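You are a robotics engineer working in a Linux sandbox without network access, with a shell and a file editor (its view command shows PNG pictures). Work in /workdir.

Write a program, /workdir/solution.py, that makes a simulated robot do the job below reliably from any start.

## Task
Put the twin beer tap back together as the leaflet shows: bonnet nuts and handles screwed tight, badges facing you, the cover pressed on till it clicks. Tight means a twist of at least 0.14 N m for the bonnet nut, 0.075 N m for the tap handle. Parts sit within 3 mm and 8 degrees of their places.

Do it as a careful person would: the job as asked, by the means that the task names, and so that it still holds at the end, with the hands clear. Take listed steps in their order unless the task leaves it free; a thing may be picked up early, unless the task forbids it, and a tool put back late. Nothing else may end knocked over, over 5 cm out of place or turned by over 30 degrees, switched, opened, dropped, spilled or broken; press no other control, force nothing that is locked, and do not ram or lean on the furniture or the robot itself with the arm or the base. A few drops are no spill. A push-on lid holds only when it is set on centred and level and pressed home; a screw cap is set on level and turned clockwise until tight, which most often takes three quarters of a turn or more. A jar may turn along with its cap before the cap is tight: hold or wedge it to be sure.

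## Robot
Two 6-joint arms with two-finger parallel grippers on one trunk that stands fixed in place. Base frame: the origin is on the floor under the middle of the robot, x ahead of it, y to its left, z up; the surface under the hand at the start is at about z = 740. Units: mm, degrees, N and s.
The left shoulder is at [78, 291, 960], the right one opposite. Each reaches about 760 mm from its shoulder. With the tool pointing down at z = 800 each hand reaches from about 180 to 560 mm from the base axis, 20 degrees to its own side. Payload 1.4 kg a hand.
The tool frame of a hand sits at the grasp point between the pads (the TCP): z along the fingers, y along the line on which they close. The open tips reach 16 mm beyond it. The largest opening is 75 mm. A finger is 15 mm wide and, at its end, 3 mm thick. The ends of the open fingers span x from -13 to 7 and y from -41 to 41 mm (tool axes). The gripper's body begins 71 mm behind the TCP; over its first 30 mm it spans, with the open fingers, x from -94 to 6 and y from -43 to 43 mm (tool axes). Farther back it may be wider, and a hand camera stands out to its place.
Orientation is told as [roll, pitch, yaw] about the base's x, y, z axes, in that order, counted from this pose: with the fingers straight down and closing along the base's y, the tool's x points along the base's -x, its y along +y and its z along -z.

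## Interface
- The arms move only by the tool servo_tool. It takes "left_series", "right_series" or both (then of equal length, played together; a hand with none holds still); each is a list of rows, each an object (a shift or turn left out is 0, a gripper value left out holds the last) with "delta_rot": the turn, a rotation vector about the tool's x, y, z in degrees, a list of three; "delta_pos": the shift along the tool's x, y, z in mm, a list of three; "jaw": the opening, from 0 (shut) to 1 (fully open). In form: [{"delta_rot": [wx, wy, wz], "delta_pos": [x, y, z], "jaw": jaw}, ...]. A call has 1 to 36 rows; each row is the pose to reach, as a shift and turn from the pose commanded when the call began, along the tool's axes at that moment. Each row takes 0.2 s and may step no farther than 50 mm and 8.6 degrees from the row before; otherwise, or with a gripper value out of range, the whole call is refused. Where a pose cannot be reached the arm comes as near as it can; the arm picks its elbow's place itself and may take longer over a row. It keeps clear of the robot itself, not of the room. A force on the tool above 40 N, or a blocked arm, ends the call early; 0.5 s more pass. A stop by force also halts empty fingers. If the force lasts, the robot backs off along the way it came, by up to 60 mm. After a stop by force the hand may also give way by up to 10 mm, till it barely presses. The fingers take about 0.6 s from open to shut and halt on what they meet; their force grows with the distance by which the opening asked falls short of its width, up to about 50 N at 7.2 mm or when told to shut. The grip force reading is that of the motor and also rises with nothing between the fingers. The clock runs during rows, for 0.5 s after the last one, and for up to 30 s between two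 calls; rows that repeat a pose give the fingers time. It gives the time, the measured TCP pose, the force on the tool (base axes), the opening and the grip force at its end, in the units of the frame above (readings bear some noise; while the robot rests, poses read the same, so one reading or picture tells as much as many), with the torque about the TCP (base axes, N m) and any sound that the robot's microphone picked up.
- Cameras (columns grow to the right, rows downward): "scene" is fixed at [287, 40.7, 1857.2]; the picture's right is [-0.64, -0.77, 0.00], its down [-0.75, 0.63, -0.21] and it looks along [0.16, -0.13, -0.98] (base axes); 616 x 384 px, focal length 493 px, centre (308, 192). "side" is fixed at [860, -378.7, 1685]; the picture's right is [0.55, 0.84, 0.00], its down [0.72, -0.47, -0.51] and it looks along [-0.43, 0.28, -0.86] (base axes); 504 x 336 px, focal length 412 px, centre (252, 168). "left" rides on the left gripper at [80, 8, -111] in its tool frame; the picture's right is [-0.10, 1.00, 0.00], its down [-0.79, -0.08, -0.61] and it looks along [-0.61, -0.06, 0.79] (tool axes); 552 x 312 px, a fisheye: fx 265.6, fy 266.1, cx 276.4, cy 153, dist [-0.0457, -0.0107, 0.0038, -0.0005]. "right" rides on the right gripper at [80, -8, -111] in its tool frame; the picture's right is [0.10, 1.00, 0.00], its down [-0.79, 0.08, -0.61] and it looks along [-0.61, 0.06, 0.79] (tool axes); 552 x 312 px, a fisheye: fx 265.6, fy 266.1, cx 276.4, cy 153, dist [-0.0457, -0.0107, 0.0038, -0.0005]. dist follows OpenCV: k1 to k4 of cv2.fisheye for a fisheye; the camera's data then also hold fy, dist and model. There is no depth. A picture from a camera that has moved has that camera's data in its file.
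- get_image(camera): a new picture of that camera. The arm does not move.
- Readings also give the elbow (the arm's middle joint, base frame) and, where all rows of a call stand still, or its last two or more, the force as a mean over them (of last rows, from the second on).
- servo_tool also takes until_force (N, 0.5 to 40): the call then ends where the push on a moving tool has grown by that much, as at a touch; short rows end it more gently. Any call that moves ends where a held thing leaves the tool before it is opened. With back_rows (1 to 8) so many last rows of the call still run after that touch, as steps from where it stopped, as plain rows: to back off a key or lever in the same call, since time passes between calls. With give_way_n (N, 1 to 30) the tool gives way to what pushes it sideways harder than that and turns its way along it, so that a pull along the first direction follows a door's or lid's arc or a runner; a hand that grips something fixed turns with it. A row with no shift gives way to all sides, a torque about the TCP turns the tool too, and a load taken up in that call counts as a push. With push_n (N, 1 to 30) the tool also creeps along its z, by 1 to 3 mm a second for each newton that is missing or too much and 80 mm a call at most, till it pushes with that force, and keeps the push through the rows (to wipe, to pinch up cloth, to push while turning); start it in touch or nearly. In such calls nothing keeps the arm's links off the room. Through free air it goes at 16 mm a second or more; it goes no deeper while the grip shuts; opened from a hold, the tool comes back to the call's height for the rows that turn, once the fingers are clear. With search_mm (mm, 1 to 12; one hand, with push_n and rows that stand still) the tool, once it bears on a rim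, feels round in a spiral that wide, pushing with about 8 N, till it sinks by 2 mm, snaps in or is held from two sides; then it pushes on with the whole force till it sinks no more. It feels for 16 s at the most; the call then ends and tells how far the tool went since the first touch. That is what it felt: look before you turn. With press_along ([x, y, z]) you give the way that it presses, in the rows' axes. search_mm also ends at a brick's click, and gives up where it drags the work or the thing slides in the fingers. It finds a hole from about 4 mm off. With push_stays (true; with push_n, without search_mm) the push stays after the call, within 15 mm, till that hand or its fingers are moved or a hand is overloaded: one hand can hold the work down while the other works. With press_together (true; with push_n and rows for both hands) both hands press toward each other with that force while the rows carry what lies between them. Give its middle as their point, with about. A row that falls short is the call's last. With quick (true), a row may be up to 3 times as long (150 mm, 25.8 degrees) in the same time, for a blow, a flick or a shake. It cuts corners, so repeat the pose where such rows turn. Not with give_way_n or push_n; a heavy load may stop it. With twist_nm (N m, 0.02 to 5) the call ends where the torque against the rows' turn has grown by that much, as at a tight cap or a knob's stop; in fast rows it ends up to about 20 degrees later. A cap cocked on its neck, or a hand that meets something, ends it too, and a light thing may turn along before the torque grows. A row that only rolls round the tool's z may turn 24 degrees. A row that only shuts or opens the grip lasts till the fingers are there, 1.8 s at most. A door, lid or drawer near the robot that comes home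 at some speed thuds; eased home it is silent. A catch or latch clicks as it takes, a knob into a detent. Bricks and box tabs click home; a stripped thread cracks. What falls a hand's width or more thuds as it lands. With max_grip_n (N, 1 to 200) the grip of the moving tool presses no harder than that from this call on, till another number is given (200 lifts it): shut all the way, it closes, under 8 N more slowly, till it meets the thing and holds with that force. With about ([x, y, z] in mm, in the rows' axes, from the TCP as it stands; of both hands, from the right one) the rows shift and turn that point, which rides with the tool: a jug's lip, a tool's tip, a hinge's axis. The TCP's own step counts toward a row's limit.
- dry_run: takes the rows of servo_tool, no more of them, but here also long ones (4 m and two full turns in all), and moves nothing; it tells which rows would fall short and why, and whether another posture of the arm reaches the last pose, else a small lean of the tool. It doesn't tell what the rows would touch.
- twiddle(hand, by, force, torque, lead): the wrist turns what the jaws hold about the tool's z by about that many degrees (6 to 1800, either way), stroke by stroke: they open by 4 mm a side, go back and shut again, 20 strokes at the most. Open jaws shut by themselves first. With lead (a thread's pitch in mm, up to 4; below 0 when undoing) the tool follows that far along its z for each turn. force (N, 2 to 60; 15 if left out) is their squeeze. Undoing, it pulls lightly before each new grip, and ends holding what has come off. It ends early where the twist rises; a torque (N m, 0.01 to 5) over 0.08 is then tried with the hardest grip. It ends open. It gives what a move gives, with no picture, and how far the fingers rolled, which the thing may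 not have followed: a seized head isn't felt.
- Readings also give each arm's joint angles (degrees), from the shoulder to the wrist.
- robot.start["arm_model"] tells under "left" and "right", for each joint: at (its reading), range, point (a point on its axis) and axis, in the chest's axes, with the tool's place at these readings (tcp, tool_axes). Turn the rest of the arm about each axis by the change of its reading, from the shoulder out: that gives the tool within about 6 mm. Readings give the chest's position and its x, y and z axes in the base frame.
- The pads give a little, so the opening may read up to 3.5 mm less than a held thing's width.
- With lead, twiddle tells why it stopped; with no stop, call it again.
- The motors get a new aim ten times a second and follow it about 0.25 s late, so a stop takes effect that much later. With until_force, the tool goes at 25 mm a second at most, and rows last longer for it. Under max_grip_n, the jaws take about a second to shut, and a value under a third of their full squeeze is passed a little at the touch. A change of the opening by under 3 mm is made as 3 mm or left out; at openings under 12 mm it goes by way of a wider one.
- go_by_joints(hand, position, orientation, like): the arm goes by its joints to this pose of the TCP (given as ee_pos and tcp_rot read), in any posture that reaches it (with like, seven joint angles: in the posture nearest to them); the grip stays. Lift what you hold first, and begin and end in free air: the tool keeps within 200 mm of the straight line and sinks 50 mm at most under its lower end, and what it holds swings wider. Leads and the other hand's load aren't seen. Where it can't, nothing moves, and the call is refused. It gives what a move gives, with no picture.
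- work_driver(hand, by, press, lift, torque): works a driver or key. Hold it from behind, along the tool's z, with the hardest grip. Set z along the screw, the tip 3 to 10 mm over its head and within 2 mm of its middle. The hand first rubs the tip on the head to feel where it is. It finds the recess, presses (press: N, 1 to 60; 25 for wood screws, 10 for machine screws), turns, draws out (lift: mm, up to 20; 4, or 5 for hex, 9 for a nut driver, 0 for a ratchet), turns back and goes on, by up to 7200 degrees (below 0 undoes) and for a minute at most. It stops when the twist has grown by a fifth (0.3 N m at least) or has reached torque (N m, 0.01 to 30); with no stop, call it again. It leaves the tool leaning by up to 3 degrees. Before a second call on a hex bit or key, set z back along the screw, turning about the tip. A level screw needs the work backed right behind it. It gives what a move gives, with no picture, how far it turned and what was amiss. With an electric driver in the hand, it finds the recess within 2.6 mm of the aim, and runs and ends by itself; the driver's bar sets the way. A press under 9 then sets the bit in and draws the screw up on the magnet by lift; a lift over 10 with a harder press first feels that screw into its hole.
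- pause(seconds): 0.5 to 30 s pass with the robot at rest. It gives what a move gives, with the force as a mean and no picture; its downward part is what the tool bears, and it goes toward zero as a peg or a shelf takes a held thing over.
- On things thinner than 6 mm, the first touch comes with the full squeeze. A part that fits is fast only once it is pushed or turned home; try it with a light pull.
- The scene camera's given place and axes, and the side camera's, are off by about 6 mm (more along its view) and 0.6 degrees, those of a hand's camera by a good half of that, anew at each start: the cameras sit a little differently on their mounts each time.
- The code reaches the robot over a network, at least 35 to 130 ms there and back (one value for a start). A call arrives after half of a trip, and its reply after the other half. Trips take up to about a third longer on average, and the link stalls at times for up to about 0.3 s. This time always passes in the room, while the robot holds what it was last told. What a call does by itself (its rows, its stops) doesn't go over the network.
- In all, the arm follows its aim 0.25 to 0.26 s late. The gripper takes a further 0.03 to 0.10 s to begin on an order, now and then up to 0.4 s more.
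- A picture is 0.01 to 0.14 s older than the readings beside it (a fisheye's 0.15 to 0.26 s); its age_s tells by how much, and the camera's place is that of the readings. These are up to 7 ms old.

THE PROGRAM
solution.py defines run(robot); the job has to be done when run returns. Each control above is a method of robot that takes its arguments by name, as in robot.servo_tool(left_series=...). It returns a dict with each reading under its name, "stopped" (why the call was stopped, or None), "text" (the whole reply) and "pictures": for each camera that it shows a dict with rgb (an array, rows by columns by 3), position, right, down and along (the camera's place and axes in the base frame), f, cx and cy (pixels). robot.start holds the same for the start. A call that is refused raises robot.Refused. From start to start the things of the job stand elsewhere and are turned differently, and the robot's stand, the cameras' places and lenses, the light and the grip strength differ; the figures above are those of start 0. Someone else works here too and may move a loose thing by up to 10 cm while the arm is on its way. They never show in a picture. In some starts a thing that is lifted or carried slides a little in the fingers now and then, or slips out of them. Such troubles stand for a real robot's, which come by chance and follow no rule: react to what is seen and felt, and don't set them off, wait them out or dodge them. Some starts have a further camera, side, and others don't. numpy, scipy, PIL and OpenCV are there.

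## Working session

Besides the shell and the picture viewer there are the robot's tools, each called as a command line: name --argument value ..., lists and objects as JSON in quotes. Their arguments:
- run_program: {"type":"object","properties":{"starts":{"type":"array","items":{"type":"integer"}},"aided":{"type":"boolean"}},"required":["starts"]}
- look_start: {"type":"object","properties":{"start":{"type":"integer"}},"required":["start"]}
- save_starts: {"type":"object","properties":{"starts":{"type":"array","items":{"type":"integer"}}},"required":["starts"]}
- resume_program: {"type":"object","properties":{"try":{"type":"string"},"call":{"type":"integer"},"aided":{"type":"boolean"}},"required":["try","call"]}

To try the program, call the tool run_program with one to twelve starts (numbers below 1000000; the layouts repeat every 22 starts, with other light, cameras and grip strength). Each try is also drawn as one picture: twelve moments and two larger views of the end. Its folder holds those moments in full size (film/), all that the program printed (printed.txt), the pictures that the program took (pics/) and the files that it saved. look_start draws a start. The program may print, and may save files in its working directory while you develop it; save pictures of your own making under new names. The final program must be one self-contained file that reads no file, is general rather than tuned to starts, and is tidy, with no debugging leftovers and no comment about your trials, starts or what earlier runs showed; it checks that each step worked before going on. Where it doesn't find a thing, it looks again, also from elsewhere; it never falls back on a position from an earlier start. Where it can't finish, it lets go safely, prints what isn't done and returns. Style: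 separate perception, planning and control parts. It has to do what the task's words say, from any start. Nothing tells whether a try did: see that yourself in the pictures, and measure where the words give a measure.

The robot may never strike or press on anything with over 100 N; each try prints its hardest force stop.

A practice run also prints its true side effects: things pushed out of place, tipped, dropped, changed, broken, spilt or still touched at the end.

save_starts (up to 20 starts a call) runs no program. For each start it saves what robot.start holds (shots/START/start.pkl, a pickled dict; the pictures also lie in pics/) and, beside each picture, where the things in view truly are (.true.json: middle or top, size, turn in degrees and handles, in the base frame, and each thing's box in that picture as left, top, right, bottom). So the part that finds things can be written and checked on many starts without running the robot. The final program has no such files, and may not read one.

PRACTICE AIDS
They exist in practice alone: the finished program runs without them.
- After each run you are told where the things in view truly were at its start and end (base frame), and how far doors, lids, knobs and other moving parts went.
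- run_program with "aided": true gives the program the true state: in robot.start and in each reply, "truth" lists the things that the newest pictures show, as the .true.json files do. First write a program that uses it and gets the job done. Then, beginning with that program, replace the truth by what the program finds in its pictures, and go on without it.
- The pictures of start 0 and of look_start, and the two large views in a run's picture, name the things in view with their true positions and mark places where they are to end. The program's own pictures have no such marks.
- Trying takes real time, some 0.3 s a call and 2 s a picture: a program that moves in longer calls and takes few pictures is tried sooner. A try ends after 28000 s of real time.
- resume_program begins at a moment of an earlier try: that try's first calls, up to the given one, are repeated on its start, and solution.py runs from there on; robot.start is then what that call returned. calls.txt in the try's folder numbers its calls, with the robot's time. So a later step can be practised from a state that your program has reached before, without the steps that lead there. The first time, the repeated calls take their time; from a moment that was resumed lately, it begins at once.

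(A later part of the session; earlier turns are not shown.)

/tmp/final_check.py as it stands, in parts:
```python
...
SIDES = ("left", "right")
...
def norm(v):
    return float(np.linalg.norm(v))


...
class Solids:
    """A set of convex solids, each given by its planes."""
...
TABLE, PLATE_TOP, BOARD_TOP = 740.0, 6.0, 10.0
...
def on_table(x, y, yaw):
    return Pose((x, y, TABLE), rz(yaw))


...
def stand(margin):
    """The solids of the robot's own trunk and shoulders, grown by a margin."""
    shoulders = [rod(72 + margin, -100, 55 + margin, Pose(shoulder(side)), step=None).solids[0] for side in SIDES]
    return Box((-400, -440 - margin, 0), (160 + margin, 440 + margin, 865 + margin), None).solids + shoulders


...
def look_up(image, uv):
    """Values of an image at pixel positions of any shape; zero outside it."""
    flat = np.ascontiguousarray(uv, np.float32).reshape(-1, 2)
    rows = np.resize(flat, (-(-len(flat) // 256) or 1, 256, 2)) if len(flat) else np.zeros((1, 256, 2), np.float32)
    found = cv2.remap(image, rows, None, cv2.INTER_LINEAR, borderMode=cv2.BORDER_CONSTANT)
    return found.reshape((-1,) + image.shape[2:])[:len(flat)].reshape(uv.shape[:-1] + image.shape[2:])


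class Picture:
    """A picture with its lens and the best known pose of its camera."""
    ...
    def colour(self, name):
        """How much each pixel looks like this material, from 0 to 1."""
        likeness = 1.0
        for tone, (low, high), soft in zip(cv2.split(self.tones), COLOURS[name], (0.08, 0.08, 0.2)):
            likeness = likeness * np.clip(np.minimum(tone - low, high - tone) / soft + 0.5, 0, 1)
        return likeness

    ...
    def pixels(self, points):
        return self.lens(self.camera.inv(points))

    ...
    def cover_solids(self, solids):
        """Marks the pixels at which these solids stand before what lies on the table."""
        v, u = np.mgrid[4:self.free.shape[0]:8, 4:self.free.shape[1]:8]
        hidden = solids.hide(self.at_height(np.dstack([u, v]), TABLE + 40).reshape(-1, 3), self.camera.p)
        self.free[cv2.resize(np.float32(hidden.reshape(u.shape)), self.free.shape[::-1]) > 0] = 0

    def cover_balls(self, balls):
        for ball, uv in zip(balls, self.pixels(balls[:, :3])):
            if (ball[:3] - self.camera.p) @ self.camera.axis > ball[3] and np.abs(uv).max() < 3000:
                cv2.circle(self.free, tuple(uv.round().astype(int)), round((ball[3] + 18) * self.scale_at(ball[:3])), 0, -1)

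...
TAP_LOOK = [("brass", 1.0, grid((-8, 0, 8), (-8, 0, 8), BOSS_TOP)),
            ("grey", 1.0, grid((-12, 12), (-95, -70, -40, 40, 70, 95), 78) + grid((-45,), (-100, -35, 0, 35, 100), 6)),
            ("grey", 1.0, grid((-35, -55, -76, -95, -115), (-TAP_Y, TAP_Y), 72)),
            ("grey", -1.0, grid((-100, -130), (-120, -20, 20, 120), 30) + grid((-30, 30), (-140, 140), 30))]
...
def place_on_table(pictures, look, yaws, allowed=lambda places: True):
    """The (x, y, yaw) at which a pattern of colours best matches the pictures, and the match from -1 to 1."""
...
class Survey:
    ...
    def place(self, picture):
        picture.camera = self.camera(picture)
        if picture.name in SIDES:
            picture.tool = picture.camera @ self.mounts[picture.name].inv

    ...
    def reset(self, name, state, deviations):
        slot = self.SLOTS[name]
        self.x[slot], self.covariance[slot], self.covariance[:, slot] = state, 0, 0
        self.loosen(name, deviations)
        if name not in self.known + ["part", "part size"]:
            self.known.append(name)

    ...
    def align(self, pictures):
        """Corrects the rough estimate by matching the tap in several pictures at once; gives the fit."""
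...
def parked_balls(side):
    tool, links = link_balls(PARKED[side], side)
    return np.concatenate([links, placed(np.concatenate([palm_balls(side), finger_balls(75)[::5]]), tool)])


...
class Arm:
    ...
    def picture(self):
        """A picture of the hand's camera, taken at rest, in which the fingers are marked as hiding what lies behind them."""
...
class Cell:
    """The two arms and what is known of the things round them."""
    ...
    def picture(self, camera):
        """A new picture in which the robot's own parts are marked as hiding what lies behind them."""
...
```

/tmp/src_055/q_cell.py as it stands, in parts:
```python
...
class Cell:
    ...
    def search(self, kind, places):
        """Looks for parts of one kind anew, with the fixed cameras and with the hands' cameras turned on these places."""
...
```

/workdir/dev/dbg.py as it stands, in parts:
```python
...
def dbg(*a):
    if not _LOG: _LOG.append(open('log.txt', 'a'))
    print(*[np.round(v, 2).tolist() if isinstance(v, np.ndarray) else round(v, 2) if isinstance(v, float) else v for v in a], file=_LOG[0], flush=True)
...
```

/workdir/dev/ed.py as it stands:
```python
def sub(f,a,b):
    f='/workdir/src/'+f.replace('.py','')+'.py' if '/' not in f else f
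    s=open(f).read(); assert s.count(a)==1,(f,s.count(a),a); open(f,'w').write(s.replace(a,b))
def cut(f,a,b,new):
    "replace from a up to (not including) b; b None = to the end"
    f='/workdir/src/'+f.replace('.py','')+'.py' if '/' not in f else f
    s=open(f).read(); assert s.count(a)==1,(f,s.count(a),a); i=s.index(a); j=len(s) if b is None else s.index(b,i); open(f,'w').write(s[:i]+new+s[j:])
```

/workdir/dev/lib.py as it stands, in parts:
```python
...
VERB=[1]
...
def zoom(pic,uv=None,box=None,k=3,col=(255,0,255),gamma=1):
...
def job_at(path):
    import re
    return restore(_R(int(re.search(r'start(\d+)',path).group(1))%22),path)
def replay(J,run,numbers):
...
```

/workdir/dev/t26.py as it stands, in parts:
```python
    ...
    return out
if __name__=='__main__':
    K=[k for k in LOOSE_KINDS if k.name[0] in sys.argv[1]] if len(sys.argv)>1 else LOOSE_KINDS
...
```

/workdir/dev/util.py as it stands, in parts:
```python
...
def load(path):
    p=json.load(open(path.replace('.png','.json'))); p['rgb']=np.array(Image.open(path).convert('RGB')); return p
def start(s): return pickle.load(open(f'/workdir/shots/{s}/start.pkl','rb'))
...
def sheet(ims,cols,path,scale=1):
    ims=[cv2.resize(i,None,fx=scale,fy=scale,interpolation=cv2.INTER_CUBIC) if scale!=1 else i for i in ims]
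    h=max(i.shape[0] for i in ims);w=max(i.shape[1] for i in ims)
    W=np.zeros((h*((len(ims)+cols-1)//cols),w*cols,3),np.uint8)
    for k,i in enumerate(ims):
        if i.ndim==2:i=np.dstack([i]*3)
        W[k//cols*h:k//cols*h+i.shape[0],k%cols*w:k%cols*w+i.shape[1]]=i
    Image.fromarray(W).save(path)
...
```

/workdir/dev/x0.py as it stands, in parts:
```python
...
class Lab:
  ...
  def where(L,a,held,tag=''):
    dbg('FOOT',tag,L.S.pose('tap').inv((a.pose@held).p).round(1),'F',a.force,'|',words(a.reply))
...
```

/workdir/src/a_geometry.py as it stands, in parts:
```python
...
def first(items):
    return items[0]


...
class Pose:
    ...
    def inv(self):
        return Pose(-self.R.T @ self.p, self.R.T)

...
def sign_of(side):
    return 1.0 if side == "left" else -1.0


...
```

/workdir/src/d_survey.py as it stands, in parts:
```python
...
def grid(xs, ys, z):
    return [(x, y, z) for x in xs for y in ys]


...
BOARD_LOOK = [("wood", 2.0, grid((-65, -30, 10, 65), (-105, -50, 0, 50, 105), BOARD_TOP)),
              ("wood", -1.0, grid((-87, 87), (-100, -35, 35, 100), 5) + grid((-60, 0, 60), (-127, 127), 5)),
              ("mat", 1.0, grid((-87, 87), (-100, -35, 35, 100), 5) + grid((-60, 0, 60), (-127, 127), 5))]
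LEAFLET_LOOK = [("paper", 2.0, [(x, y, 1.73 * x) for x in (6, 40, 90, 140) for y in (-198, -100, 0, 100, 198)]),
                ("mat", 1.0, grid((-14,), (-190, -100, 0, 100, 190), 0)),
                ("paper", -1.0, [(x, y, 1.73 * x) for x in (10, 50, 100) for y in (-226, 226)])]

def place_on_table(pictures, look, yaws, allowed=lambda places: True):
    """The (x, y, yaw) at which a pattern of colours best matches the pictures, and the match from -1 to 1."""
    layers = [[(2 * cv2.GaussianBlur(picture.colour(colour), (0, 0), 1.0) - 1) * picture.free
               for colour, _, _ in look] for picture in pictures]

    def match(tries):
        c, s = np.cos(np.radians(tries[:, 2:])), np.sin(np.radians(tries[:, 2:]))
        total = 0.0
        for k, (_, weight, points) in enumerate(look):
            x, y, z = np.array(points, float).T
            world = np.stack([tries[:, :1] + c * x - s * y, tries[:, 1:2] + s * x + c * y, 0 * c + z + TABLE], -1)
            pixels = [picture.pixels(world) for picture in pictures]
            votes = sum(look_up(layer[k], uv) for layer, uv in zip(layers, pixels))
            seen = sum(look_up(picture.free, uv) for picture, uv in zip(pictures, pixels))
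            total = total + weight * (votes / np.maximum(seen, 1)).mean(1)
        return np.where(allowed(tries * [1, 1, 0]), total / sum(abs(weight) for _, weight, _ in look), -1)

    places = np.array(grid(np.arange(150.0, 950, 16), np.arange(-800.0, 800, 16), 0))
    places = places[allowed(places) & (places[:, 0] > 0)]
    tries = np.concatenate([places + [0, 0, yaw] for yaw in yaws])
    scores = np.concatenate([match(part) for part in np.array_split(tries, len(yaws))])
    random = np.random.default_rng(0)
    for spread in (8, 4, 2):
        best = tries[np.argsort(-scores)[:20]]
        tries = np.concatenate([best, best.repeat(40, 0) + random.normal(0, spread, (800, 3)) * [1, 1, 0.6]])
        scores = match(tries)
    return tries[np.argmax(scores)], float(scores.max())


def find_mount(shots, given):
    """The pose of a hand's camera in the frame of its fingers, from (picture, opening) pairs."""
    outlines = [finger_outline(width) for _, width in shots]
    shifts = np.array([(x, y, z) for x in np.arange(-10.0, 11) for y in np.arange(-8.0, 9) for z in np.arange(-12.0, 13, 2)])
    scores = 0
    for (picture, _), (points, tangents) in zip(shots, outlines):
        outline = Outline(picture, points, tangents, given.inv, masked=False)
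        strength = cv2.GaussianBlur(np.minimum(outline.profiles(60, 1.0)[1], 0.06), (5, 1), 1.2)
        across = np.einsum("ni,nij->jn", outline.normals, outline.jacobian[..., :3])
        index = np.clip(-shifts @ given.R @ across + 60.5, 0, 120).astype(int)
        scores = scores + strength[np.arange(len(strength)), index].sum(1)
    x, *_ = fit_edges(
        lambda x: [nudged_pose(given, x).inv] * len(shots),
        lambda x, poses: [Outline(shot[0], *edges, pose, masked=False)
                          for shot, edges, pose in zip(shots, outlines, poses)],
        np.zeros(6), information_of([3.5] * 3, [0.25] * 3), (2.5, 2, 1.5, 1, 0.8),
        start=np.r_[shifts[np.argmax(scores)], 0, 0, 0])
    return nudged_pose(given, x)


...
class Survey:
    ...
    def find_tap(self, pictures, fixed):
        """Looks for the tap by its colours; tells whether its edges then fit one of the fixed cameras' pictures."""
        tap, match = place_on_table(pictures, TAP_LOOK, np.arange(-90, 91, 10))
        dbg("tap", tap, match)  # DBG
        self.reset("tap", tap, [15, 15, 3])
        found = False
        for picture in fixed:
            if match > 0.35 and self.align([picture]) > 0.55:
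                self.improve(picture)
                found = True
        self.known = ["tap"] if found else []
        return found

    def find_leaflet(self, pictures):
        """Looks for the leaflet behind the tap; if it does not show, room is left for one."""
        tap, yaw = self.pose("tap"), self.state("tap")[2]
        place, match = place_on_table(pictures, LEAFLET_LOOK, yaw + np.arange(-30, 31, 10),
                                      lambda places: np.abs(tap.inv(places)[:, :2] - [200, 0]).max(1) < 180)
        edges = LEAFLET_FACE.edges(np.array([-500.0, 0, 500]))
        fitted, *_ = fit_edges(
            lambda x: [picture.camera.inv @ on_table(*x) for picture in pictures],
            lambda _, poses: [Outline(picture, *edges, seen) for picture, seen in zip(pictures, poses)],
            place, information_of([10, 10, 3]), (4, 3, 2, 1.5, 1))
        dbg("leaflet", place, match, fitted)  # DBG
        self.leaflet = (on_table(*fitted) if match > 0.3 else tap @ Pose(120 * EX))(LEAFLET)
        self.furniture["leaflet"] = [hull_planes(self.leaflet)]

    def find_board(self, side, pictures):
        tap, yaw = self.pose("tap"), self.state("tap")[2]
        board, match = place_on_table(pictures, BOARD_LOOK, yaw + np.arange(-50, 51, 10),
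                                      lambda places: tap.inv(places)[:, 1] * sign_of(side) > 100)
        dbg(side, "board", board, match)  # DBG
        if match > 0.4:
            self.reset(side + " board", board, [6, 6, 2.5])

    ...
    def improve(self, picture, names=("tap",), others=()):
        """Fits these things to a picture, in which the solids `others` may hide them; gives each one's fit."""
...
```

```bash
cd /workdir && sed -n 1,22p src/c_fit.py; cat dev/util.py | head -40; for r in 091_start126 090_start104 077_start68; do grep -E "^(tap|align|left board|right board|leaflet|wall)" runs/$r/log.txt | head -24| cut -c1-150; ls runs/$r/pics | grep -E "scene|side" | grep png | head -5 | tr '\n' ' '; echo; done; ls shots/3; grep -n "def cover_balls" -A16 src/c_fit.py; grep -n "^def search_edges" -A42 src/c_fit.py
```

```text
# ----------------------------------------------------------------------------
# Perception: pictures, and fitting the edges of a model to them
# ----------------------------------------------------------------------------

ANY = (-9.0, 9.0)
COLOURS = {"mat": ((-0.2, 0.11), (-0.15, 0.15), ANY), "wood": ((0.36, 0.66), (-0.42, -0.08), ANY),
           "brass": ((0.3, 0.7), (-1.0, -0.3), ANY), "grey": ((0.12, 0.4), (-0.12, 0.3), ANY),
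           "paper": ((0.12, 0.4), (-0.15, 0.25), (0.25, 9.0)), "red": ((0.58, 9.0), (-0.18, 0.45), ANY),
           "black": ((0.09, 0.4), (-0.1, 0.35), (-9.0, 0.0)), "white": ((0.1, 0.38), (-0.1, 0.3), (-0.2, 9.0)),
           "yellow": ((0.3, 0.75), (-9.0, -0.55), ANY), "blue": ((-9.0, 0.15), (0.3, 9.0), ANY)}


def look_up(image, uv):
    """Values of an image at pixel positions of any shape; zero outside it."""
    flat = np.ascontiguousarray(uv, np.float32).reshape(-1, 2)
    rows = np.resize(flat, (-(-len(flat) // 256) or 1, 256, 2)) if len(flat) else np.zeros((1, 256, 2), np.float32)
    found = cv2.remap(image, rows, None, cv2.INTER_LINEAR, borderMode=cv2.BORDER_CONSTANT)
    return found.reshape((-1,) + image.shape[2:])[:len(flat)].reshape(uv.shape[:-1] + image.shape[2:])


import json,glob,pickle,os
exec(open('/workdir/dev/kin.py').read()); exec(open('/workdir/dev/cam.py').read())
from PIL import Image
def load(path):
    p=json.load(open(path.replace('.png','.json'))); p['rgb']=np.array(Image.open(path).convert('RGB')); return p
def start(s): return pickle.load(open(f'/workdir/shots/{s}/start.pkl','rb'))
def truth(s):
    T={}
    for f in glob.glob(f'/workdir/shots/{s}/pics/*.true.json'):
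        for t in json.load(open(f))['things']: T[(t['name'],tuple(t['centre']))]=t
    return list(T.values())
def sheet(ims,cols,path,scale=1):
    ims=[cv2.resize(i,None,fx=scale,fy=scale,interpolation=cv2.INTER_CUBIC) if scale!=1 else i for i in ims]
    h=max(i.shape[0] for i in ims);w=max(i.shape[1] for i in ims)
    W=np.zeros((h*((len(ims)+cols-1)//cols),w*cols,3),np.uint8)
    for k,i in enumerate(ims):
        if i.ndim==2:i=np.dstack([i]*3)
        W[k//cols*h:k//cols*h+i.shape[0],k%cols*w:k%cols*w+i.shape[1]]=i
    Image.fromarray(W).save(path)
def tri(pics,uvs):
    A=np.zeros((3,3));b=np.zeros(3)
    for p,uv in zip(pics,uvs):
        d=rays(p,uv);M=np.eye(3)-np.outer(d,d);A+=M;b+=M@np.array(p['position'])
    return np.linalg.solve(A,b)
tap [685.79, -776.49, -90.73] 0.49
align ['scene'] [[36.0, 232.0]] 0.16
tap [869.67, 167.15, -67.02] 0.36
align ['scene'] [[61.0, 164.0]] 0.37
tap [685.79, -776.49, -90.73] 0.49
align ['scene'] [[41.0, 245.0]] 0.17
tap [891.12, -87.8, 75.53] 0.4
align ['scene'] [[50.0, 108.0]] 0.47
tap [682.76, -777.09, -90.56] 0.49
align ['scene'] [[38.0, 231.0]] 0.16
tap [571.17, -76.07, -11.66] 0.3
000_scene.png 000_side.png 005_scene.png 011_scene.png 017_scene.png 
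tap [534.87, -65.44, 0.27] 0.94
align ['scene'] [[225.0, 304.0]] 0.74
align ['side'] [[152.0, 201.0]] 0.76
left board [443.69, 215.42, 10.13] 0.47
right board [553.89, -315.68, 15.31] 0.42
leaflet [712.17, 44.89, -4.05] 0.84 [712.96, 43.47, -4.54]
wall 1 [660.0]
wall -1 [650.0]
align ['left', 'left', 'left', 'left'] [[151.0, 230.0], [340.0, 502.0], [349.0, 508.0], [374.0, 549.0]] 0.68
align ['right', 'right', 'right', 'right'] [[262.0, 359.0], [354.0, 489.0], [364.0, 507.0], [397.0, 540.0]] 0.73
left board [443.77, 211.46, 9.37] 0.56
right board [551.84, -315.82, 12.98] 0.52
leaflet [712.1, 38.66, -4.32] 0.84 [714.11, 37.62, -4.83]
wall 1 [640.0]
wall -1 [650.0]
000_scene.png 000_side.png 005_scene.png 006_side.png 
tap [519.74, -1.43, 2.52] 0.94
align ['scene'] [[206.0, 283.0]] 0.73
align ['side'] [[230.0, 308.0]] 0.75
left board [554.31, 256.14, -5.54] 0.52
right board [413.62, -284.56, -14.96] 0.29
leaflet [693.72, -96.32, -8.48] 0.94 [690.25, -91.16, -7.38]
wall 1 [670.0]
wall -1 [670.0]
align ['left', 'left', 'left', 'left'] [[166.0, 285.0], [325.0, 451.0], [350.0, 478.0], [398.0, 536.0]] 0.71
align ['right', 'right', 'right', 'right'] [[169.0, 252.0], [347.0, 501.0], [370.0, 523.0], [355.0, 502.0]] 0.7
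left board [551.58, 244.36, -4.08] 0.48
right board [415.72, -302.05, -14.52] 0.55
leaflet [691.09, -112.77, -7.46] 0.96 [691.61, -103.8, -7.57]
wall 1 [630.0]
wall -1 [650.0]
000_scene.png 000_side.png 005_scene.png 006_side.png 
pics
start.pkl
123:    def cover_balls(self, balls):
124-        for ball, uv in zip(balls, self.pixels(balls[:, :3])):
125-            if (ball[:3] - self.camera.p) @ self.camera.axis > ball[3] and np.abs(uv).max() < 3000:
126-                cv2.circle(self.free, tuple(uv.round().astype(int)), round((ball[3] + 18) * self.scale_at(ball[:3])), 0, -1)
127-
128-    @lru_cache(maxsize=4)
129-    def directed_edges(self):
130-        strengths = []
131-        for nu, nv, _ in circle(16)[:8].astype(np.float32):
132-            across, along = self.slope_u * nu + self.slope_v * nv, self.slope_v * nu - self.slope_u * nv
133-            strength = np.sqrt(np.einsum("ijk,ijk->ij", across, across)) - np.sqrt(np.einsum("ijk,ijk->ij", along, along))
134-            strengths.append(np.clip(strength, 0, 0.06))
135-        return strengths
136-
137-    @lru_cache(maxsize=16)
138-    def edge_maps(self, blur):
139-        """For each of eight directions, how much more edge there is near each pixel than farther round it."""
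200:def search_edges(poses_of, outlines_of, mean, covariance, effort=1.0):
201-    """A state near which model edges lie on picture edges, found by random tries that narrow down."""
202-    random, root = np.random.default_rng(0), np.linalg.cholesky(covariance)
203-    x, best = np.array(mean, float), np.zeros((1, len(mean)))
204-    for blur, shrink, count in ((3.5, 1.1, 6000), (2.5, 0.4, 3000), (1.8, 0.2, 2000), (1.2, 0.08, 2000)):
205-        outlines, slopes = linearised(poses_of, outlines_of, x)
206-        count = round(count * effort)
207-        tries = best[random.integers(len(best), size=count)] + shrink * random.standard_normal((count, len(x)))
208-        steps, scores = (mean - x + tries @ root.T).astype(np.float32), -0.004 * (tries ** 2).sum(1)
209-        thin = slice(None, None, sum(len(o.uv) for o in outlines) // 700 + 1)
210-        for o, J in zip(outlines, slopes):
211-            if len(o.uv):
212-                direction = np.round(np.arctan2(o.normals[thin, 1], o.normals[thin, 0]) * 8 / np.pi).astype(int) % 8
213-                u, v = (np.clip(steps @ J[thin, k].T.astype(np.float32) + np.float32(o.uv[thin, k] + 0.5), 0,
214-                                o.picture.free.shape[1 - k] - 1).astype(np.int32) for k in (0, 1))
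215-                scores += o.picture.edge_maps(blur)[direction, v, u] @ o.weight[thin]
216-        best = tries[np.argsort(-scores)[:8]]
217-        x = mean + root @ best[0]
218-    return x
219-
220-
221-def fit_edges(poses_of, outlines_of, mean, information, spreads, start=None):
222-    """Finds the state at which model edges lie on picture edges, under a Gaussian prior.
223-
224-    poses_of(x) gives each thing's pose in its camera's frame and outlines_of(x, poses) their Outlines.
225-    The spreads (pixels) narrow from round to round.
226-    Returns the state, its information matrix and, for each outline, (its weight on edges, its whole weight).
227-    """
228-    x = np.array(mean if start is None else start, float)
229-    posterior, support = information, []
230-    for spread in spreads:
231-        outlines, slopes = linearised(poses_of, outlines_of, x)
232-        J = np.concatenate([np.einsum("ni,nij->nj", o.normals, slope) for o, slope in zip(outlines, slopes)])
233-        weight = np.concatenate([o.weight for o in outlines])
234-        if len(J) < 8:
235-            return x, information, [(0.0, 0.0)] * len(outlines)
236-        offsets, likely = (np.concatenate(part) for part in zip(*(o.edges_near(2.5 * spread + 1) for o in outlines)))
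237-        step = np.zeros(len(x))
238-        for _ in range(6):
239-            share = likely * np.exp(-0.5 * ((offsets - (J @ step)[:, None]) / spread) ** 2)
240-            total = share.sum(1)
241-            found = total / (total + 0.15)
242-            pull = found * weight / spread ** 2 / 3
```

save_starts --starts '[5000,5001,5002,5003,5004,5005,5006,5007,5008,5009,5010,5011,5012,5013,5014,5015,5016,5017,5018,5019]'

```text
shots/5000: start.pkl, pics/000_scene.true.json, pics/000_right.true.json, pics/000_left.true.json, pics/000_side.true.json
shots/5001: start.pkl, pics/000_scene.true.json, pics/000_right.true.json, pics/000_left.true.json, pics/000_side.true.json
shots/5002: start.pkl, pics/000_scene.true.json, pics/000_right.true.json, pics/000_left.true.json, pics/000_side.true.json
shots/5003: start.pkl, pics/000_scene.true.json, pics/000_right.true.json, pics/000_left.true.json, pics/000_side.true.json
shots/5004: start.pkl, pics/000_scene.true.json, pics/000_right.true.json, pics/000_left.true.json, pics/000_side.true.json
shots/5005: start.pkl, pics/000_scene.true.json, pics/000_right.true.json, pics/000_left.true.json, pics/000_side.true.json
shots/5006: start.pkl, pics/000_scene.true.json, pics/000_right.true.json, pics/000_left.true.json, pics/000_side.true.json
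shots/5007: start.pkl, pics/000_scene.true.json, pics/000_right.true.json, pics/000_left.true.json, pics/000_side.true.json
shots/5008: start.pkl, pics/000_scene.true.json, pics/000_right.true.json, pics/000_left.true.json, pics/000_side.true.json
shots/5009: start.pkl, pics/000_scene.true.json, pics/000_right.true.json, pics/000_left.true.json, pics/000_side.true.json
shots/5010: start.pkl, pics/000_scene.true.json, pics/000_right.true.json, pics/000_left.true.json, pics/000_side.true.json
shots/5011: start.pkl, pics/000_scene.true.json, pics/000_right.true.json, pics/000_left.true.json, pics/000_side.true.json
shots/5012: start.pkl, pics/000_scene.true.json, pics/000_right.true.json, pics/000_left.true.json, pics/000_side.true.json
shots/5013: start.pkl, pics/000_scene.true.json, pics/000_right.true.json, pics/000_left.true.json, pics/000_side.true.json
shots/5014: start.pkl, pics/000_scene.true.json, pics/000_right.true.json, pics/000_left.true.json, pics/000_side.true.json
shots/5015: start.pkl, pics/000_scene.true.json, pics/000_right.true.json, pics/000_left.true.json, pics/000_side.true.json
shots/5016: start.pkl, pics/000_scene.true.json, pics/000_right.true.json, pics/000_left.true.json, pics/000_side.true.json
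shots/5017: start.pkl, pics/000_scene.true.json, pics/000_right.true.json, pics/000_left.true.json, pics/000_side.true.json
shots/5018: start.pkl, pics/000_scene.true.json, pics/000_right.true.json, pics/000_left.true.json, pics/000_side.true.json
shots/5019: start.pkl, pics/000_scene.true.json, pics/000_right.true.json, pics/000_left.true.json, pics/000_side.true.json
```

save_starts --starts '[5020,5021,5022,5023,5024,5025,5026,5027,5028,5029,5030,5031,5032,5033,5034,5035,5036,5037,5038,5039]'

```text
shots/5020: start.pkl, pics/000_scene.true.json, pics/000_right.true.json, pics/000_left.true.json, pics/000_side.true.json
shots/5021: start.pkl, pics/000_scene.true.json, pics/000_right.true.json, pics/000_left.true.json, pics/000_side.true.json
shots/5022: start.pkl, pics/000_scene.true.json, pics/000_right.true.json, pics/000_left.true.json, pics/000_side.true.json
shots/5023: start.pkl, pics/000_scene.true.json, pics/000_right.true.json, pics/000_left.true.json, pics/000_side.true.json
shots/5024: start.pkl, pics/000_scene.true.json, pics/000_right.true.json, pics/000_left.true.json, pics/000_side.true.json
shots/5025: start.pkl, pics/000_scene.true.json, pics/000_right.true.json, pics/000_left.true.json, pics/000_side.true.json
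shots/5026: start.pkl, pics/000_scene.true.json, pics/000_right.true.json, pics/000_left.true.json, pics/000_side.true.json
shots/5027: start.pkl, pics/000_scene.true.json, pics/000_right.true.json, pics/000_left.true.json, pics/000_side.true.json
shots/5028: start.pkl, pics/000_scene.true.json, pics/000_right.true.json, pics/000_left.true.json, pics/000_side.true.json
shots/5029: start.pkl, pics/000_scene.true.json, pics/000_right.true.json, pics/000_left.true.json, pics/000_side.true.json
shots/5030: start.pkl, pics/000_scene.true.json, pics/000_right.true.json, pics/000_left.true.json, pics/000_side.true.json
shots/5031: start.pkl, pics/000_scene.true.json, pics/000_right.true.json, pics/000_left.true.json, pics/000_side.true.json
shots/5032: start.pkl, pics/000_scene.true.json, pics/000_right.true.json, pics/000_left.true.json, pics/000_side.true.json
shots/5033: start.pkl, pics/000_scene.true.json, pics/000_right.true.json, pics/000_left.true.json, pics/000_side.true.json
shots/5034: start.pkl, pics/000_scene.true.json, pics/000_right.true.json, pics/000_left.true.json, pics/000_side.true.json
shots/5035: start.pkl, pics/000_scene.true.json, pics/000_right.true.json, pics/000_left.true.json, pics/000_side.true.json
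shots/5036: start.pkl, pics/000_scene.true.json, pics/000_right.true.json, pics/000_left.true.json, pics/000_side.true.json
shots/5037: start.pkl, pics/000_scene.true.json, pics/000_right.true.json, pics/000_left.true.json, pics/000_side.true.json
shots/5038: start.pkl, pics/000_scene.true.json, pics/000_right.true.json, pics/000_left.true.json, pics/000_side.true.json
shots/5039: start.pkl, pics/000_scene.true.json, pics/000_right.true.json, pics/000_left.true.json, pics/000_side.true.json
```

save_starts --starts '[5040,5041,5042,5043,5044,5045,5046,5047,5048,5049,5050,5051,5052,5053,5054,5055,5056,5057,5058,5059]'

```text
shots/5040: start.pkl, pics/000_scene.true.json, pics/000_right.true.json, pics/000_left.true.json, pics/000_side.true.json
shots/5041: start.pkl, pics/000_scene.true.json, pics/000_right.true.json, pics/000_left.true.json, pics/000_side.true.json
shots/5042: start.pkl, pics/000_scene.true.json, pics/000_right.true.json, pics/000_left.true.json, pics/000_side.true.json
shots/5043: start.pkl, pics/000_scene.true.json, pics/000_right.true.json, pics/000_left.true.json, pics/000_side.true.json
shots/5044: start.pkl, pics/000_scene.true.json, pics/000_right.true.json, pics/000_left.true.json, pics/000_side.true.json
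shots/5045: start.pkl, pics/000_scene.true.json, pics/000_right.true.json, pics/000_left.true.json, pics/000_side.true.json
shots/5046: start.pkl, pics/000_scene.true.json, pics/000_right.true.json, pics/000_left.true.json, pics/000_side.true.json
shots/5047: start.pkl, pics/000_scene.true.json, pics/000_right.true.json, pics/000_left.true.json, pics/000_side.true.json
shots/5048: start.pkl, pics/000_scene.true.json, pics/000_right.true.json, pics/000_left.true.json, pics/000_side.true.json
shots/5049: start.pkl, pics/000_scene.true.json, pics/000_right.true.json, pics/000_left.true.json, pics/000_side.true.json
shots/5050: start.pkl, pics/000_scene.true.json, pics/000_right.true.json, pics/000_left.true.json, pics/000_side.true.json
shots/5051: start.pkl, pics/000_scene.true.json, pics/000_right.true.json, pics/000_left.true.json, pics/000_side.true.json
shots/5052: start.pkl, pics/000_scene.true.json, pics/000_right.true.json, pics/000_left.true.json, pics/000_side.true.json
shots/5053: start.pkl, pics/000_scene.true.json, pics/000_right.true.json, pics/000_left.true.json, pics/000_side.true.json
shots/5054: start.pkl, pics/000_scene.true.json, pics/000_right.true.json, pics/000_left.true.json, pics/000_side.true.json
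shots/5055: start.pkl, pics/000_scene.true.json, pics/000_right.true.json, pics/000_left.true.json, pics/000_side.true.json
shots/5056: start.pkl, pics/000_scene.true.json, pics/000_right.true.json, pics/000_left.true.json, pics/000_side.true.json
shots/5057: start.pkl, pics/000_scene.true.json, pics/000_right.true.json, pics/000_left.true.json, pics/000_side.true.json
shots/5058: start.pkl, pics/000_scene.true.json, pics/000_right.true.json, pics/000_left.true.json, pics/000_side.true.json
shots/5059: start.pkl, pics/000_scene.true.json, pics/000_right.true.json, pics/000_left.true.json, pics/000_side.true.json
```

```bash
cd /workdir && grep -n "find_board" src/*.py; grep -h -E "^(left|right) board" runs/0[789]*/log.txt | awk '{print $NF}' | sort -n | awk '{a[NR]=$1} END{for(i=0;i<=20;i++) printf "%s ", a[int(i*(NR-1)/20)+1]; print NR}'; for d in runs/0[789]*/; do [ -f $d/log.txt ] && grep -E "^(left|right) board" $d/log.txt | sed -n 3,4p | awk -v d=$d '$NF<0.46{print d,$0}'; done
```

```text
src/d_survey.py:245:    def find_board(self, side, pictures):
src/d_survey.py:257:            self.find_board(side, pictures)
src/q_cell.py:198:                survey.find_board(side, self.look_at([survey.pose("tap")((-90, aside * sign_of(side), 0))]))
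0.29 0.43 0.47 0.49 0.52 0.54 0.55 0.57 0.58 0.59 0.61 0.63 0.64 0.66 0.67 0.69 0.7 0.72 0.74 0.77 0.9 374
runs/075_start60/ right board [553.49, -311.45, 13.26] 0.35
runs/075_start62/ right board [435.48, -418.76, 28.98] 0.44
runs/075_start63/ right board [517.67, -393.48, 0.0] 0.43
runs/076_start54/ left board [587.13, 309.3, 14.44] 0.4
runs/076_start76/ left board [588.92, 309.68, 14.57] 0.4
runs/081_start98/ left board [590.26, 309.29, 14.08] 0.34
runs/086_start90/ left board [552.57, 246.56, -4.64] 0.39
runs/088_start112/ left board [552.25, 244.53, -4.97] 0.4
runs/090_start120/ left board [589.31, 309.37, 14.25] 0.41
```

```bash
cd /workdir; sed -n 186,215p src/q_cell.py; cat dev/py; grep -n "class Arm" -A40 src/p_arm.py | cut -c1-160; cat shots/5000/pics/000_scene.true.json | head -c 900; ls shots | wc -l
```

```text
        pictures += [self.picture(camera) for camera in self.fixed_cameras]
        for picture in pictures:
            self.survey.improve(picture, self.survey.known, self.clutter())
        return pictures

    def find_racked(self, kind, side):
        """The lever or the badge on the board of this side, with close pictures of it."""
        survey, part, board = self.survey, self.racked[kind, side], side + " board"
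        if part not in self.parts:
            raise Hopeless("the %s has fallen" % kind.name)
        for aside in (0, 250, 400):
            if aside:
                survey.find_board(side, self.look_at([survey.pose("tap")((-90, aside * sign_of(side), 0))]))
                self.stock_boards()
            pictures = self.close_views(part) if board in survey.known else []
            if any(picture.fits.get(board, 0) >= 0.4 for picture in pictures):
                self.stock_boards()
                return part, pictures
        raise Hopeless("the %s board could not be found" % side)

    def find(self, kind, side, wanted, lost_at=None):
        """A part for the seat on this side, of which `wanted` are still loose, with close pictures of it."""
        if kind not in LOOSE_KINDS:
            return self.find_racked(kind, side)
        tap = self.survey.pose("tap")
        rounds = [[] if lost_at is None else [lost_at * [1, 1, 0] + TABLE * UP],
                  [tap((-170, y, 0)) for y in (250, 0, -250)], [tap((60, y, 0)) for y in (300, 70, -70, -300)],
                  [tap((x, y, 0)) for x in (-280, -40) for y in (450, 150, -150, -450)]]
        for least in (0.62, 0.55):
            self.parts = [part for part in self.parts if part.match > 0 or part.guided]
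#!/bin/bash
cd /workdir/dev; PYTHONPATH=.:$PYTHONPATH python "${@:--}"
19:class Arm:
20-    """Moves one arm to true poses, by way of the survey's estimate of its errors."""
21-
22-    STIFFNESS = np.array([320.0, 320.0, 320.0, 18.0, 17.0, 17.0])
23-    OUT_OF_REACH = "out of reach"
24-    STRETCHED = 45.0  # With its elbow at less than this angle the arm is slow to come to rest.
25-
26-    def __init__(self, robot, side, survey):
27-        self.robot, self.side, self.survey, self.clicks = robot, side, survey, 0
28-        self.read(robot.start)
29-        self.aim = self.reading
30-        self.load, self.lag = np.zeros((0, 4)), np.zeros(6)
31-        self.mount = survey.mounts[side] = self.reading.inv @ Picture(side, robot.get_image(camera=side)["pictures"][side]).given
32-
33-    def read(self, reply):
34-        roll, pitch, yaw = reply[self.side + "_tcp_rot"]
35-        self.reply = reply
36-        self.reading = Pose(reply[self.side + "_ee_pos"], rz(yaw) @ ry(pitch) @ rx(roll) @ TOOL_DOWN)
37-        self.joints = inverse(self.reading, self.side)
38-        self.width = float(reply[self.side + "_grip_width"])
39-        self.force = np.array(reply[self.side + "_ft_force"], float)  # DBG
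40-        self.torque = np.array(reply[self.side + "_ft_torque"], float)
41-        self.clicks += sum("snap" in line or "click" in line for line in reply["text"].splitlines() if "heard" in line)
42-        self.survey.moved(self.side, self.joints)
43-
44-    @property
45-    def pose(self):
46-        return self.survey.tool(self.side, self.joints)
47-
48-    def hand(self, width):
49-        """Balls round the hand and its load, in the tool frame."""
50-        return np.concatenate([finger_balls(width), self.load, palm_balls(self.side)])
51-
52-    def body(self):
53-        """Balls round the arm, the hand and its load."""
54-        joints = self.joints
55-        hand = placed(self.hand(self.width), self.survey.tool(self.side, joints))
56-        return np.concatenate([hand, link_balls(joints, self.side)[1], upper_arm_balls(joints, self.side)])
57-
58-    def send(self, aims, opening=None, **options):
59-        """Runs through poses as the arm reads them; tells why it stopped early, if it did."""
{"time_s": 0.0, "things": [{"name": "seat ring", "centre": [456.0, 319.0, 756.0], "size": [18.0, 18.0, 12.0], "yaw": 29.0, "tilt": 0, "foot_top_z": [750.0, 762.0], "box": [446, 159, 455, 167]}, {"name": "ball lever", "centre": [463.0, 233.0, 788.0], "size": [18.0, 18.0, 72.0], "yaw": -63.0, "tilt": 0, "foot_top_z": [752.0, 824.0], "box": [415, 166, 425, 176]}, {"name": "friction ring", "centre": [384.0, -11.0, 744.0], "size": [21.0, 21.0, 9.0], "yaw": 25.0, "tilt": 0, "foot_top_z": [740.0, 749.0], "box": [302, 165, 311, 174]}, {"name": "beer badge", "centre": [497.0, 167.0, 783.0], "size": [50.0, 8.0, 67.0], "yaw": -63.0, "tilt": 0, "foot_top_z": [750.0, 817.0], "box": [387, 184, 405, 201]}, {"name": "seat ring", "centre": [436.0, -456.0, 746.0], "size": [18.0, 18.0, 12.0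], "yaw": 15.0, "tilt": 0, "foot_top_z": [740.0, 752.0], "box": [120, 234, 130, 242]}, {"name": "ball lever", "centre"82
```

```bash
cd /workdir && cat > dev/t30.py <<'EOF'
# start-up benchmark: pictures with robot masks, and the tap's pose by layout
from lib import *
import re,ast
VERB[0]=0
def taps():
    T={}
    for f in glob.glob('/workdir/runs/0[6-9]*/log.txt'):
        s=int(re.search(r'start(\d+)',f).group(1))
        for l in open(f):
            if l.startswith('tap [') and float(l.split()[-1])>0.7: T.setdefault(s%22,[]).append(ast.literal_eval(l[4:l.index(']')+1]))
    return {k:np.median(v,0) for k,v in T.items()}
class R:
    def __init__(s,n): s.start=start(n); s.Refused=Exception
    def get_image(s,camera): return s.start
def cases():
    for n in sorted(int(x) for x in os.listdir('/workdir/shots')):
        C=Cell(R(n)); yield 'shot%d'%n,n,C,C.picture('scene')
    done=set(range(22))
    for d in sorted(glob.glob('/workdir/runs/0[5-9]*_start*')):
        n=int(d.split('start')[1])
        fs=sorted(glob.glob(d+'/pics/*_scene.png'))
        if n in done or len(fs)<2 or not fs[1].endswith('005_scene.png'): continue
        done.add(n); C=Cell(R(n%22)); p=Picture('scene',load(fs[1])); C.survey.place(p); p.cover_solids(Solids(stand(0)))
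        for s in SIDES: p.cover_balls(parked_balls(s))
        yield 'run%d'%n,n,C,p
if __name__=='__main__':
    T=taps(); print(len(T)); pickle.dump(T,open('/workdir/dev/taps.pkl','wb'))
    for name,n,C,p in cases():
        t=time.time(); x,m=place_on_table([p],TAP_LOOK,np.arange(-90,91,10)); e=norm((x-T[n%22])[:2])
        S=C.survey; S.reset('tap',T[n%22],[15,15,3]); a=S.align([p])
        vis=look_up(p.free,p.pixels(on_table(*T[n%22])(np.array(TAP_LOOK[1][2]+TAP_LOOK[2][2],float)))).mean()
        if e>30 or m<0.6 or a<0.6: print(name,n%22,'err %.0f match %.2f true-align %.2f visible %.2f  %.1fs'%(e,m,a,vis,time.time()-t),flush=True)
EOF
time dev/py t30.py
```

```text
22
shot8 8 err 4 match 0.55 true-align 0.70 visible 0.47  0.5s
shot5010 16 err 753 match 0.51 true-align 0.78 visible 1.00  0.6s
shot5019 3 err 749 match 0.45 true-align 0.78 visible 0.30  0.5s
shot5041 3 err 735 match 0.46 true-align 0.63 visible 0.38  0.6s
shot5044 6 err 34 match 0.89 true-align 0.75 visible 1.00  0.5s
run70 4 err 278 match 0.39 true-align 0.64 visible 0.51  0.6s
run92 4 err 4 match 0.60 true-align 0.72 visible 0.56  0.5s
run114 4 err 285 match 0.40 true-align 0.69 visible 0.48  0.6s
run126 16 err 729 match 0.49 true-align 0.79 visible 1.00  0.6s
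real	1m49.918s
user	1m46.460s
sys	0m2.094s
```

```bash
cd /workdir && cat > /tmp/x.py <<'EOF'
from t30 import *
T=pickle.load(open('/workdir/dev/taps.pkl','rb'))
ims=[]
for name,n,C,p in cases():
    if name in('shot5010','run126','shot5044'):
        c=p.pixels(on_table(*T[n%22])((-40,0,60)));b=(c[0]-70,c[1]-50,c[0]+70,c[1]+50)
        ims.append(zoom(p,box=b,k=3))
        L=np.dstack([p.colour('brass'),p.colour('mat'),p.colour('grey')]); 
        class Q: rgb=(255*L).astype(np.uint8)
        ims.append(zoom(Q,box=b,k=3))
        for col,w,pts in TAP_LOOK:
            uv=p.pixels(on_table(*T[n%22])(np.array(pts,float))); print(name,col,w,look_up(p.colour(col),uv).mean().round(2),np.median(look_up(p.tones,uv),0))
sheet(ims,2,'/workdir/v/a.png')
EOF
rm -f v/a.png; dev/py /tmp/x.py
```

```text
shot5010 brass 1.0 0.09 [ 0.27 -0.36  0.79]
shot5010 grey 1.0 1.0 [0.23 0.08 0.3 ]
shot5010 grey 1.0 0.82 [0.2  0.09 0.28]
shot5010 grey -1.0 0.09 [ 0.02  0.01 -0.08]
shot5044 brass 1.0 0.0 [0.27 0.06 0.1 ]
shot5044 grey 1.0 0.83 [0.24 0.07 0.  ]
shot5044 grey 1.0 0.4 [ 0.03  0.03 -0.22]
shot5044 grey -1.0 0.34 [0.08 0.01 0.08]
run126 brass 1.0 0.01 [ 0.21 -0.1   0.89]
run126 grey 1.0 0.76 [0.19 0.07 0.23]
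run126 grey 1.0 0.22 [0.09 0.05 0.19]
run126 grey -1.0 0.11 [0.04 0.04 0.12]
```

View /workdir/v/a.png

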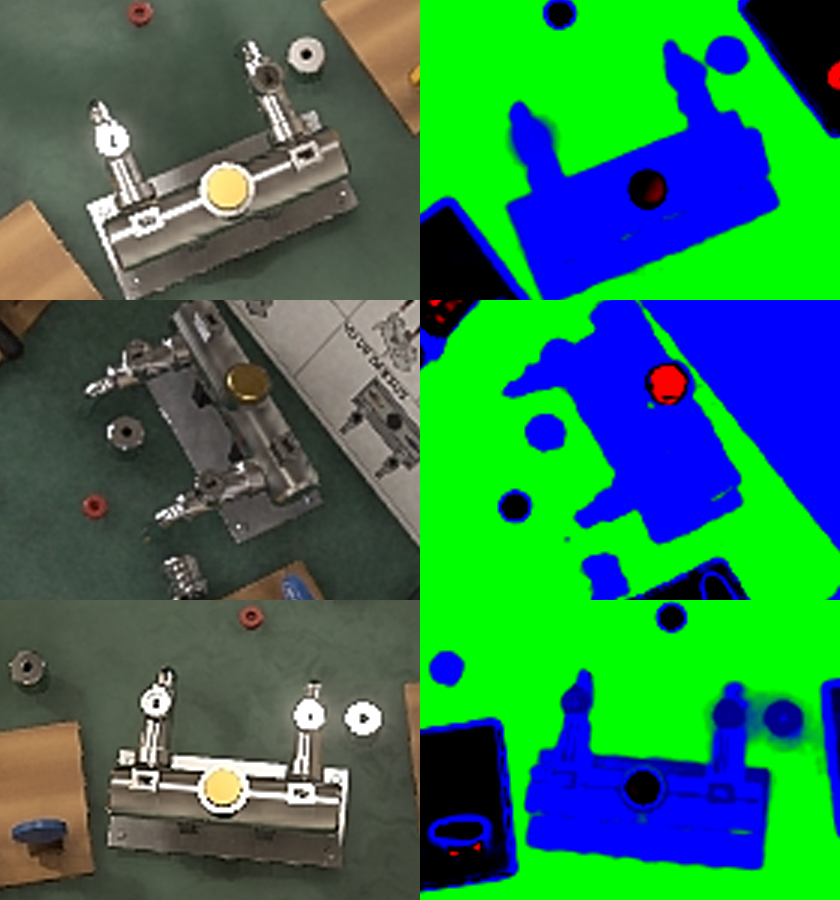

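```bash
cd /workdir && grep -n '"brass"' src/*.py | cut -c1-120; cat > /tmp/x.py <<'EOF'
from ed import *
cut('d_survey','def place_on_table(','def find_mount(','''def places_on_table(pictures, look, yaws, allowed=lambda places: True):
    """Yields the places (x, y, yaw) at which a pattern of colours matches the pictures, with the match from -1 to 1.

    The likeliest place comes first.
    """
    layers = [[(2 * cv2.GaussianBlur(picture.colour(colour), (0, 0), 1.0) - 1) * picture.free
               for colour, _, _ in look] for picture in pictures]

    def match(tries):
        c, s = np.cos(np.radians(tries[:, 2:])), np.sin(np.radians(tries[:, 2:]))
        total = 0.0
        for k, (_, weight, points) in enumerate(look):
            x, y, z = np.array(points, float).T
            world = np.stack([tries[:, :1] + c * x - s * y, tries[:, 1:2] + s * x + c * y, 0 * c + z + TABLE], -1)
            pixels = [picture.pixels(world) for picture in pictures]
            votes = sum(look_up(layer[k], uv) for layer, uv in zip(layers, pixels))
            seen = sum(look_up(picture.free, uv) for picture, uv in zip(pictures, pixels))
            total = total + weight * (votes / np.maximum(seen, 1)).mean(1)
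        return np.where(allowed(tries * [1, 1, 0]), total / sum(abs(weight) for _, weight, _ in look), -1)

    places = np.array(grid(np.arange(150.0, 950, 16), np.arange(-800.0, 800, 16), 0))
    places = np.concatenate([places[allowed(places)] + [0, 0, yaw] for yaw in yaws])
    rough = np.concatenate([match(part) for part in np.array_split(places, len(yaws))])
    random = np.random.default_rng(0)
    while True:
        tries, scores = places, rough
        for spread in (8, 4, 2):
            best = tries[np.argsort(-scores)[:20]]
            tries = np.concatenate([best, best.repeat(40, 0) + random.normal(0, spread, (800, 3)) * [1, 1, 0.6]])
            scores = match(tries)
        place = tries[np.argmax(scores)]
        yield place, float(scores.max())
        rough[np.linalg.norm(places[:, :2] - place[:2], axis=1) < 70] = -1


''')
sub('d_survey','''        tap, match = place_on_table(pictures, TAP_LOOK, np.arange(-90, 91, 10))
        dbg("tap", tap, match)  # DBG
        self.reset("tap", tap, [15, 15, 3])
        found = False
        for picture in fixed:
            if match > 0.35 and self.align([picture]) > 0.55:
                self.improve(picture)
                found = True
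        self.known = ["tap"] if found else []
        return found
''','''        for tap, match in islice(places_on_table(pictures, TAP_LOOK, np.arange(-90, 91, 10)), 4):
            dbg("tap", tap, match)  # DBG
            self.reset("tap", tap, [15, 15, 3])
            fits = [self.improve(picture) for picture in fixed if match > 0.3 and self.align([picture]) > 0.55]
            if fits:
                return True
        self.known = []
        return False
''')
sub('d_survey','''        place, match = place_on_table(pictures, LEAFLET_LOOK, yaw + np.arange(-30, 31, 10),
                                      lambda places: np.abs(tap.inv(places)[:, :2] - [200, 0]).max(1) < 180)''',
'''        place, match = next(places_on_table(pictures, LEAFLET_LOOK, yaw + np.arange(-30, 31, 10),
                                            lambda places: np.abs(tap.inv(places)[:, :2] - [200, 0]).max(1) < 180))''')
sub('d_survey','''        board, match = place_on_table(pictures, BOARD_LOOK, yaw + np.arange(-50, 51, 10),
                                      lambda places: tap.inv(places)[:, 1] * sign_of(side) > 100)''',
'''        board, match = next(places_on_table(pictures, BOARD_LOOK, yaw + np.arange(-50, 51, 10),
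                                            lambda places: tap.inv(places)[:, 1] * sign_of(side) > 100))''')
EOF
dev/py /tmp/x.py; head -40 src/a_geometry.py | grep -n import; grep -n "place_on_table" src/*.py; sed -n '/def reset/,/def loosen/p' src/d_survey.py
```

```text
src/c_fit.py:9:           "brass": ((0.3, 0.7), (-1.0, -0.3), ANY), "grey": ((0.12, 0.4), (-0.12, 0.3), ANY),
src/d_survey.py:11:TAP_LOOK = [("brass", 1.0, grid((-8, 0, 8), (-8, 0, 8), BOSS_TOP)),
14:import itertools
15:import math
16:from contextlib import suppress
17:from copy import copy
18:from functools import cached_property, lru_cache
20:import cv2
21:import numpy as np
22:from scipy.sparse.csgraph import dijkstra
23:from scipy.spatial import ConvexHull
24:from scipy.spatial.transform import Rotation
    def reset(self, name, state, deviations):
        slot = self.SLOTS[name]
        self.x[slot], self.covariance[slot], self.covariance[:, slot] = state, 0, 0
        self.loosen(name, deviations)
        if name not in self.known + ["part", "part size"]:
            self.known.append(name)

    def loosen(self, name, deviations):
```

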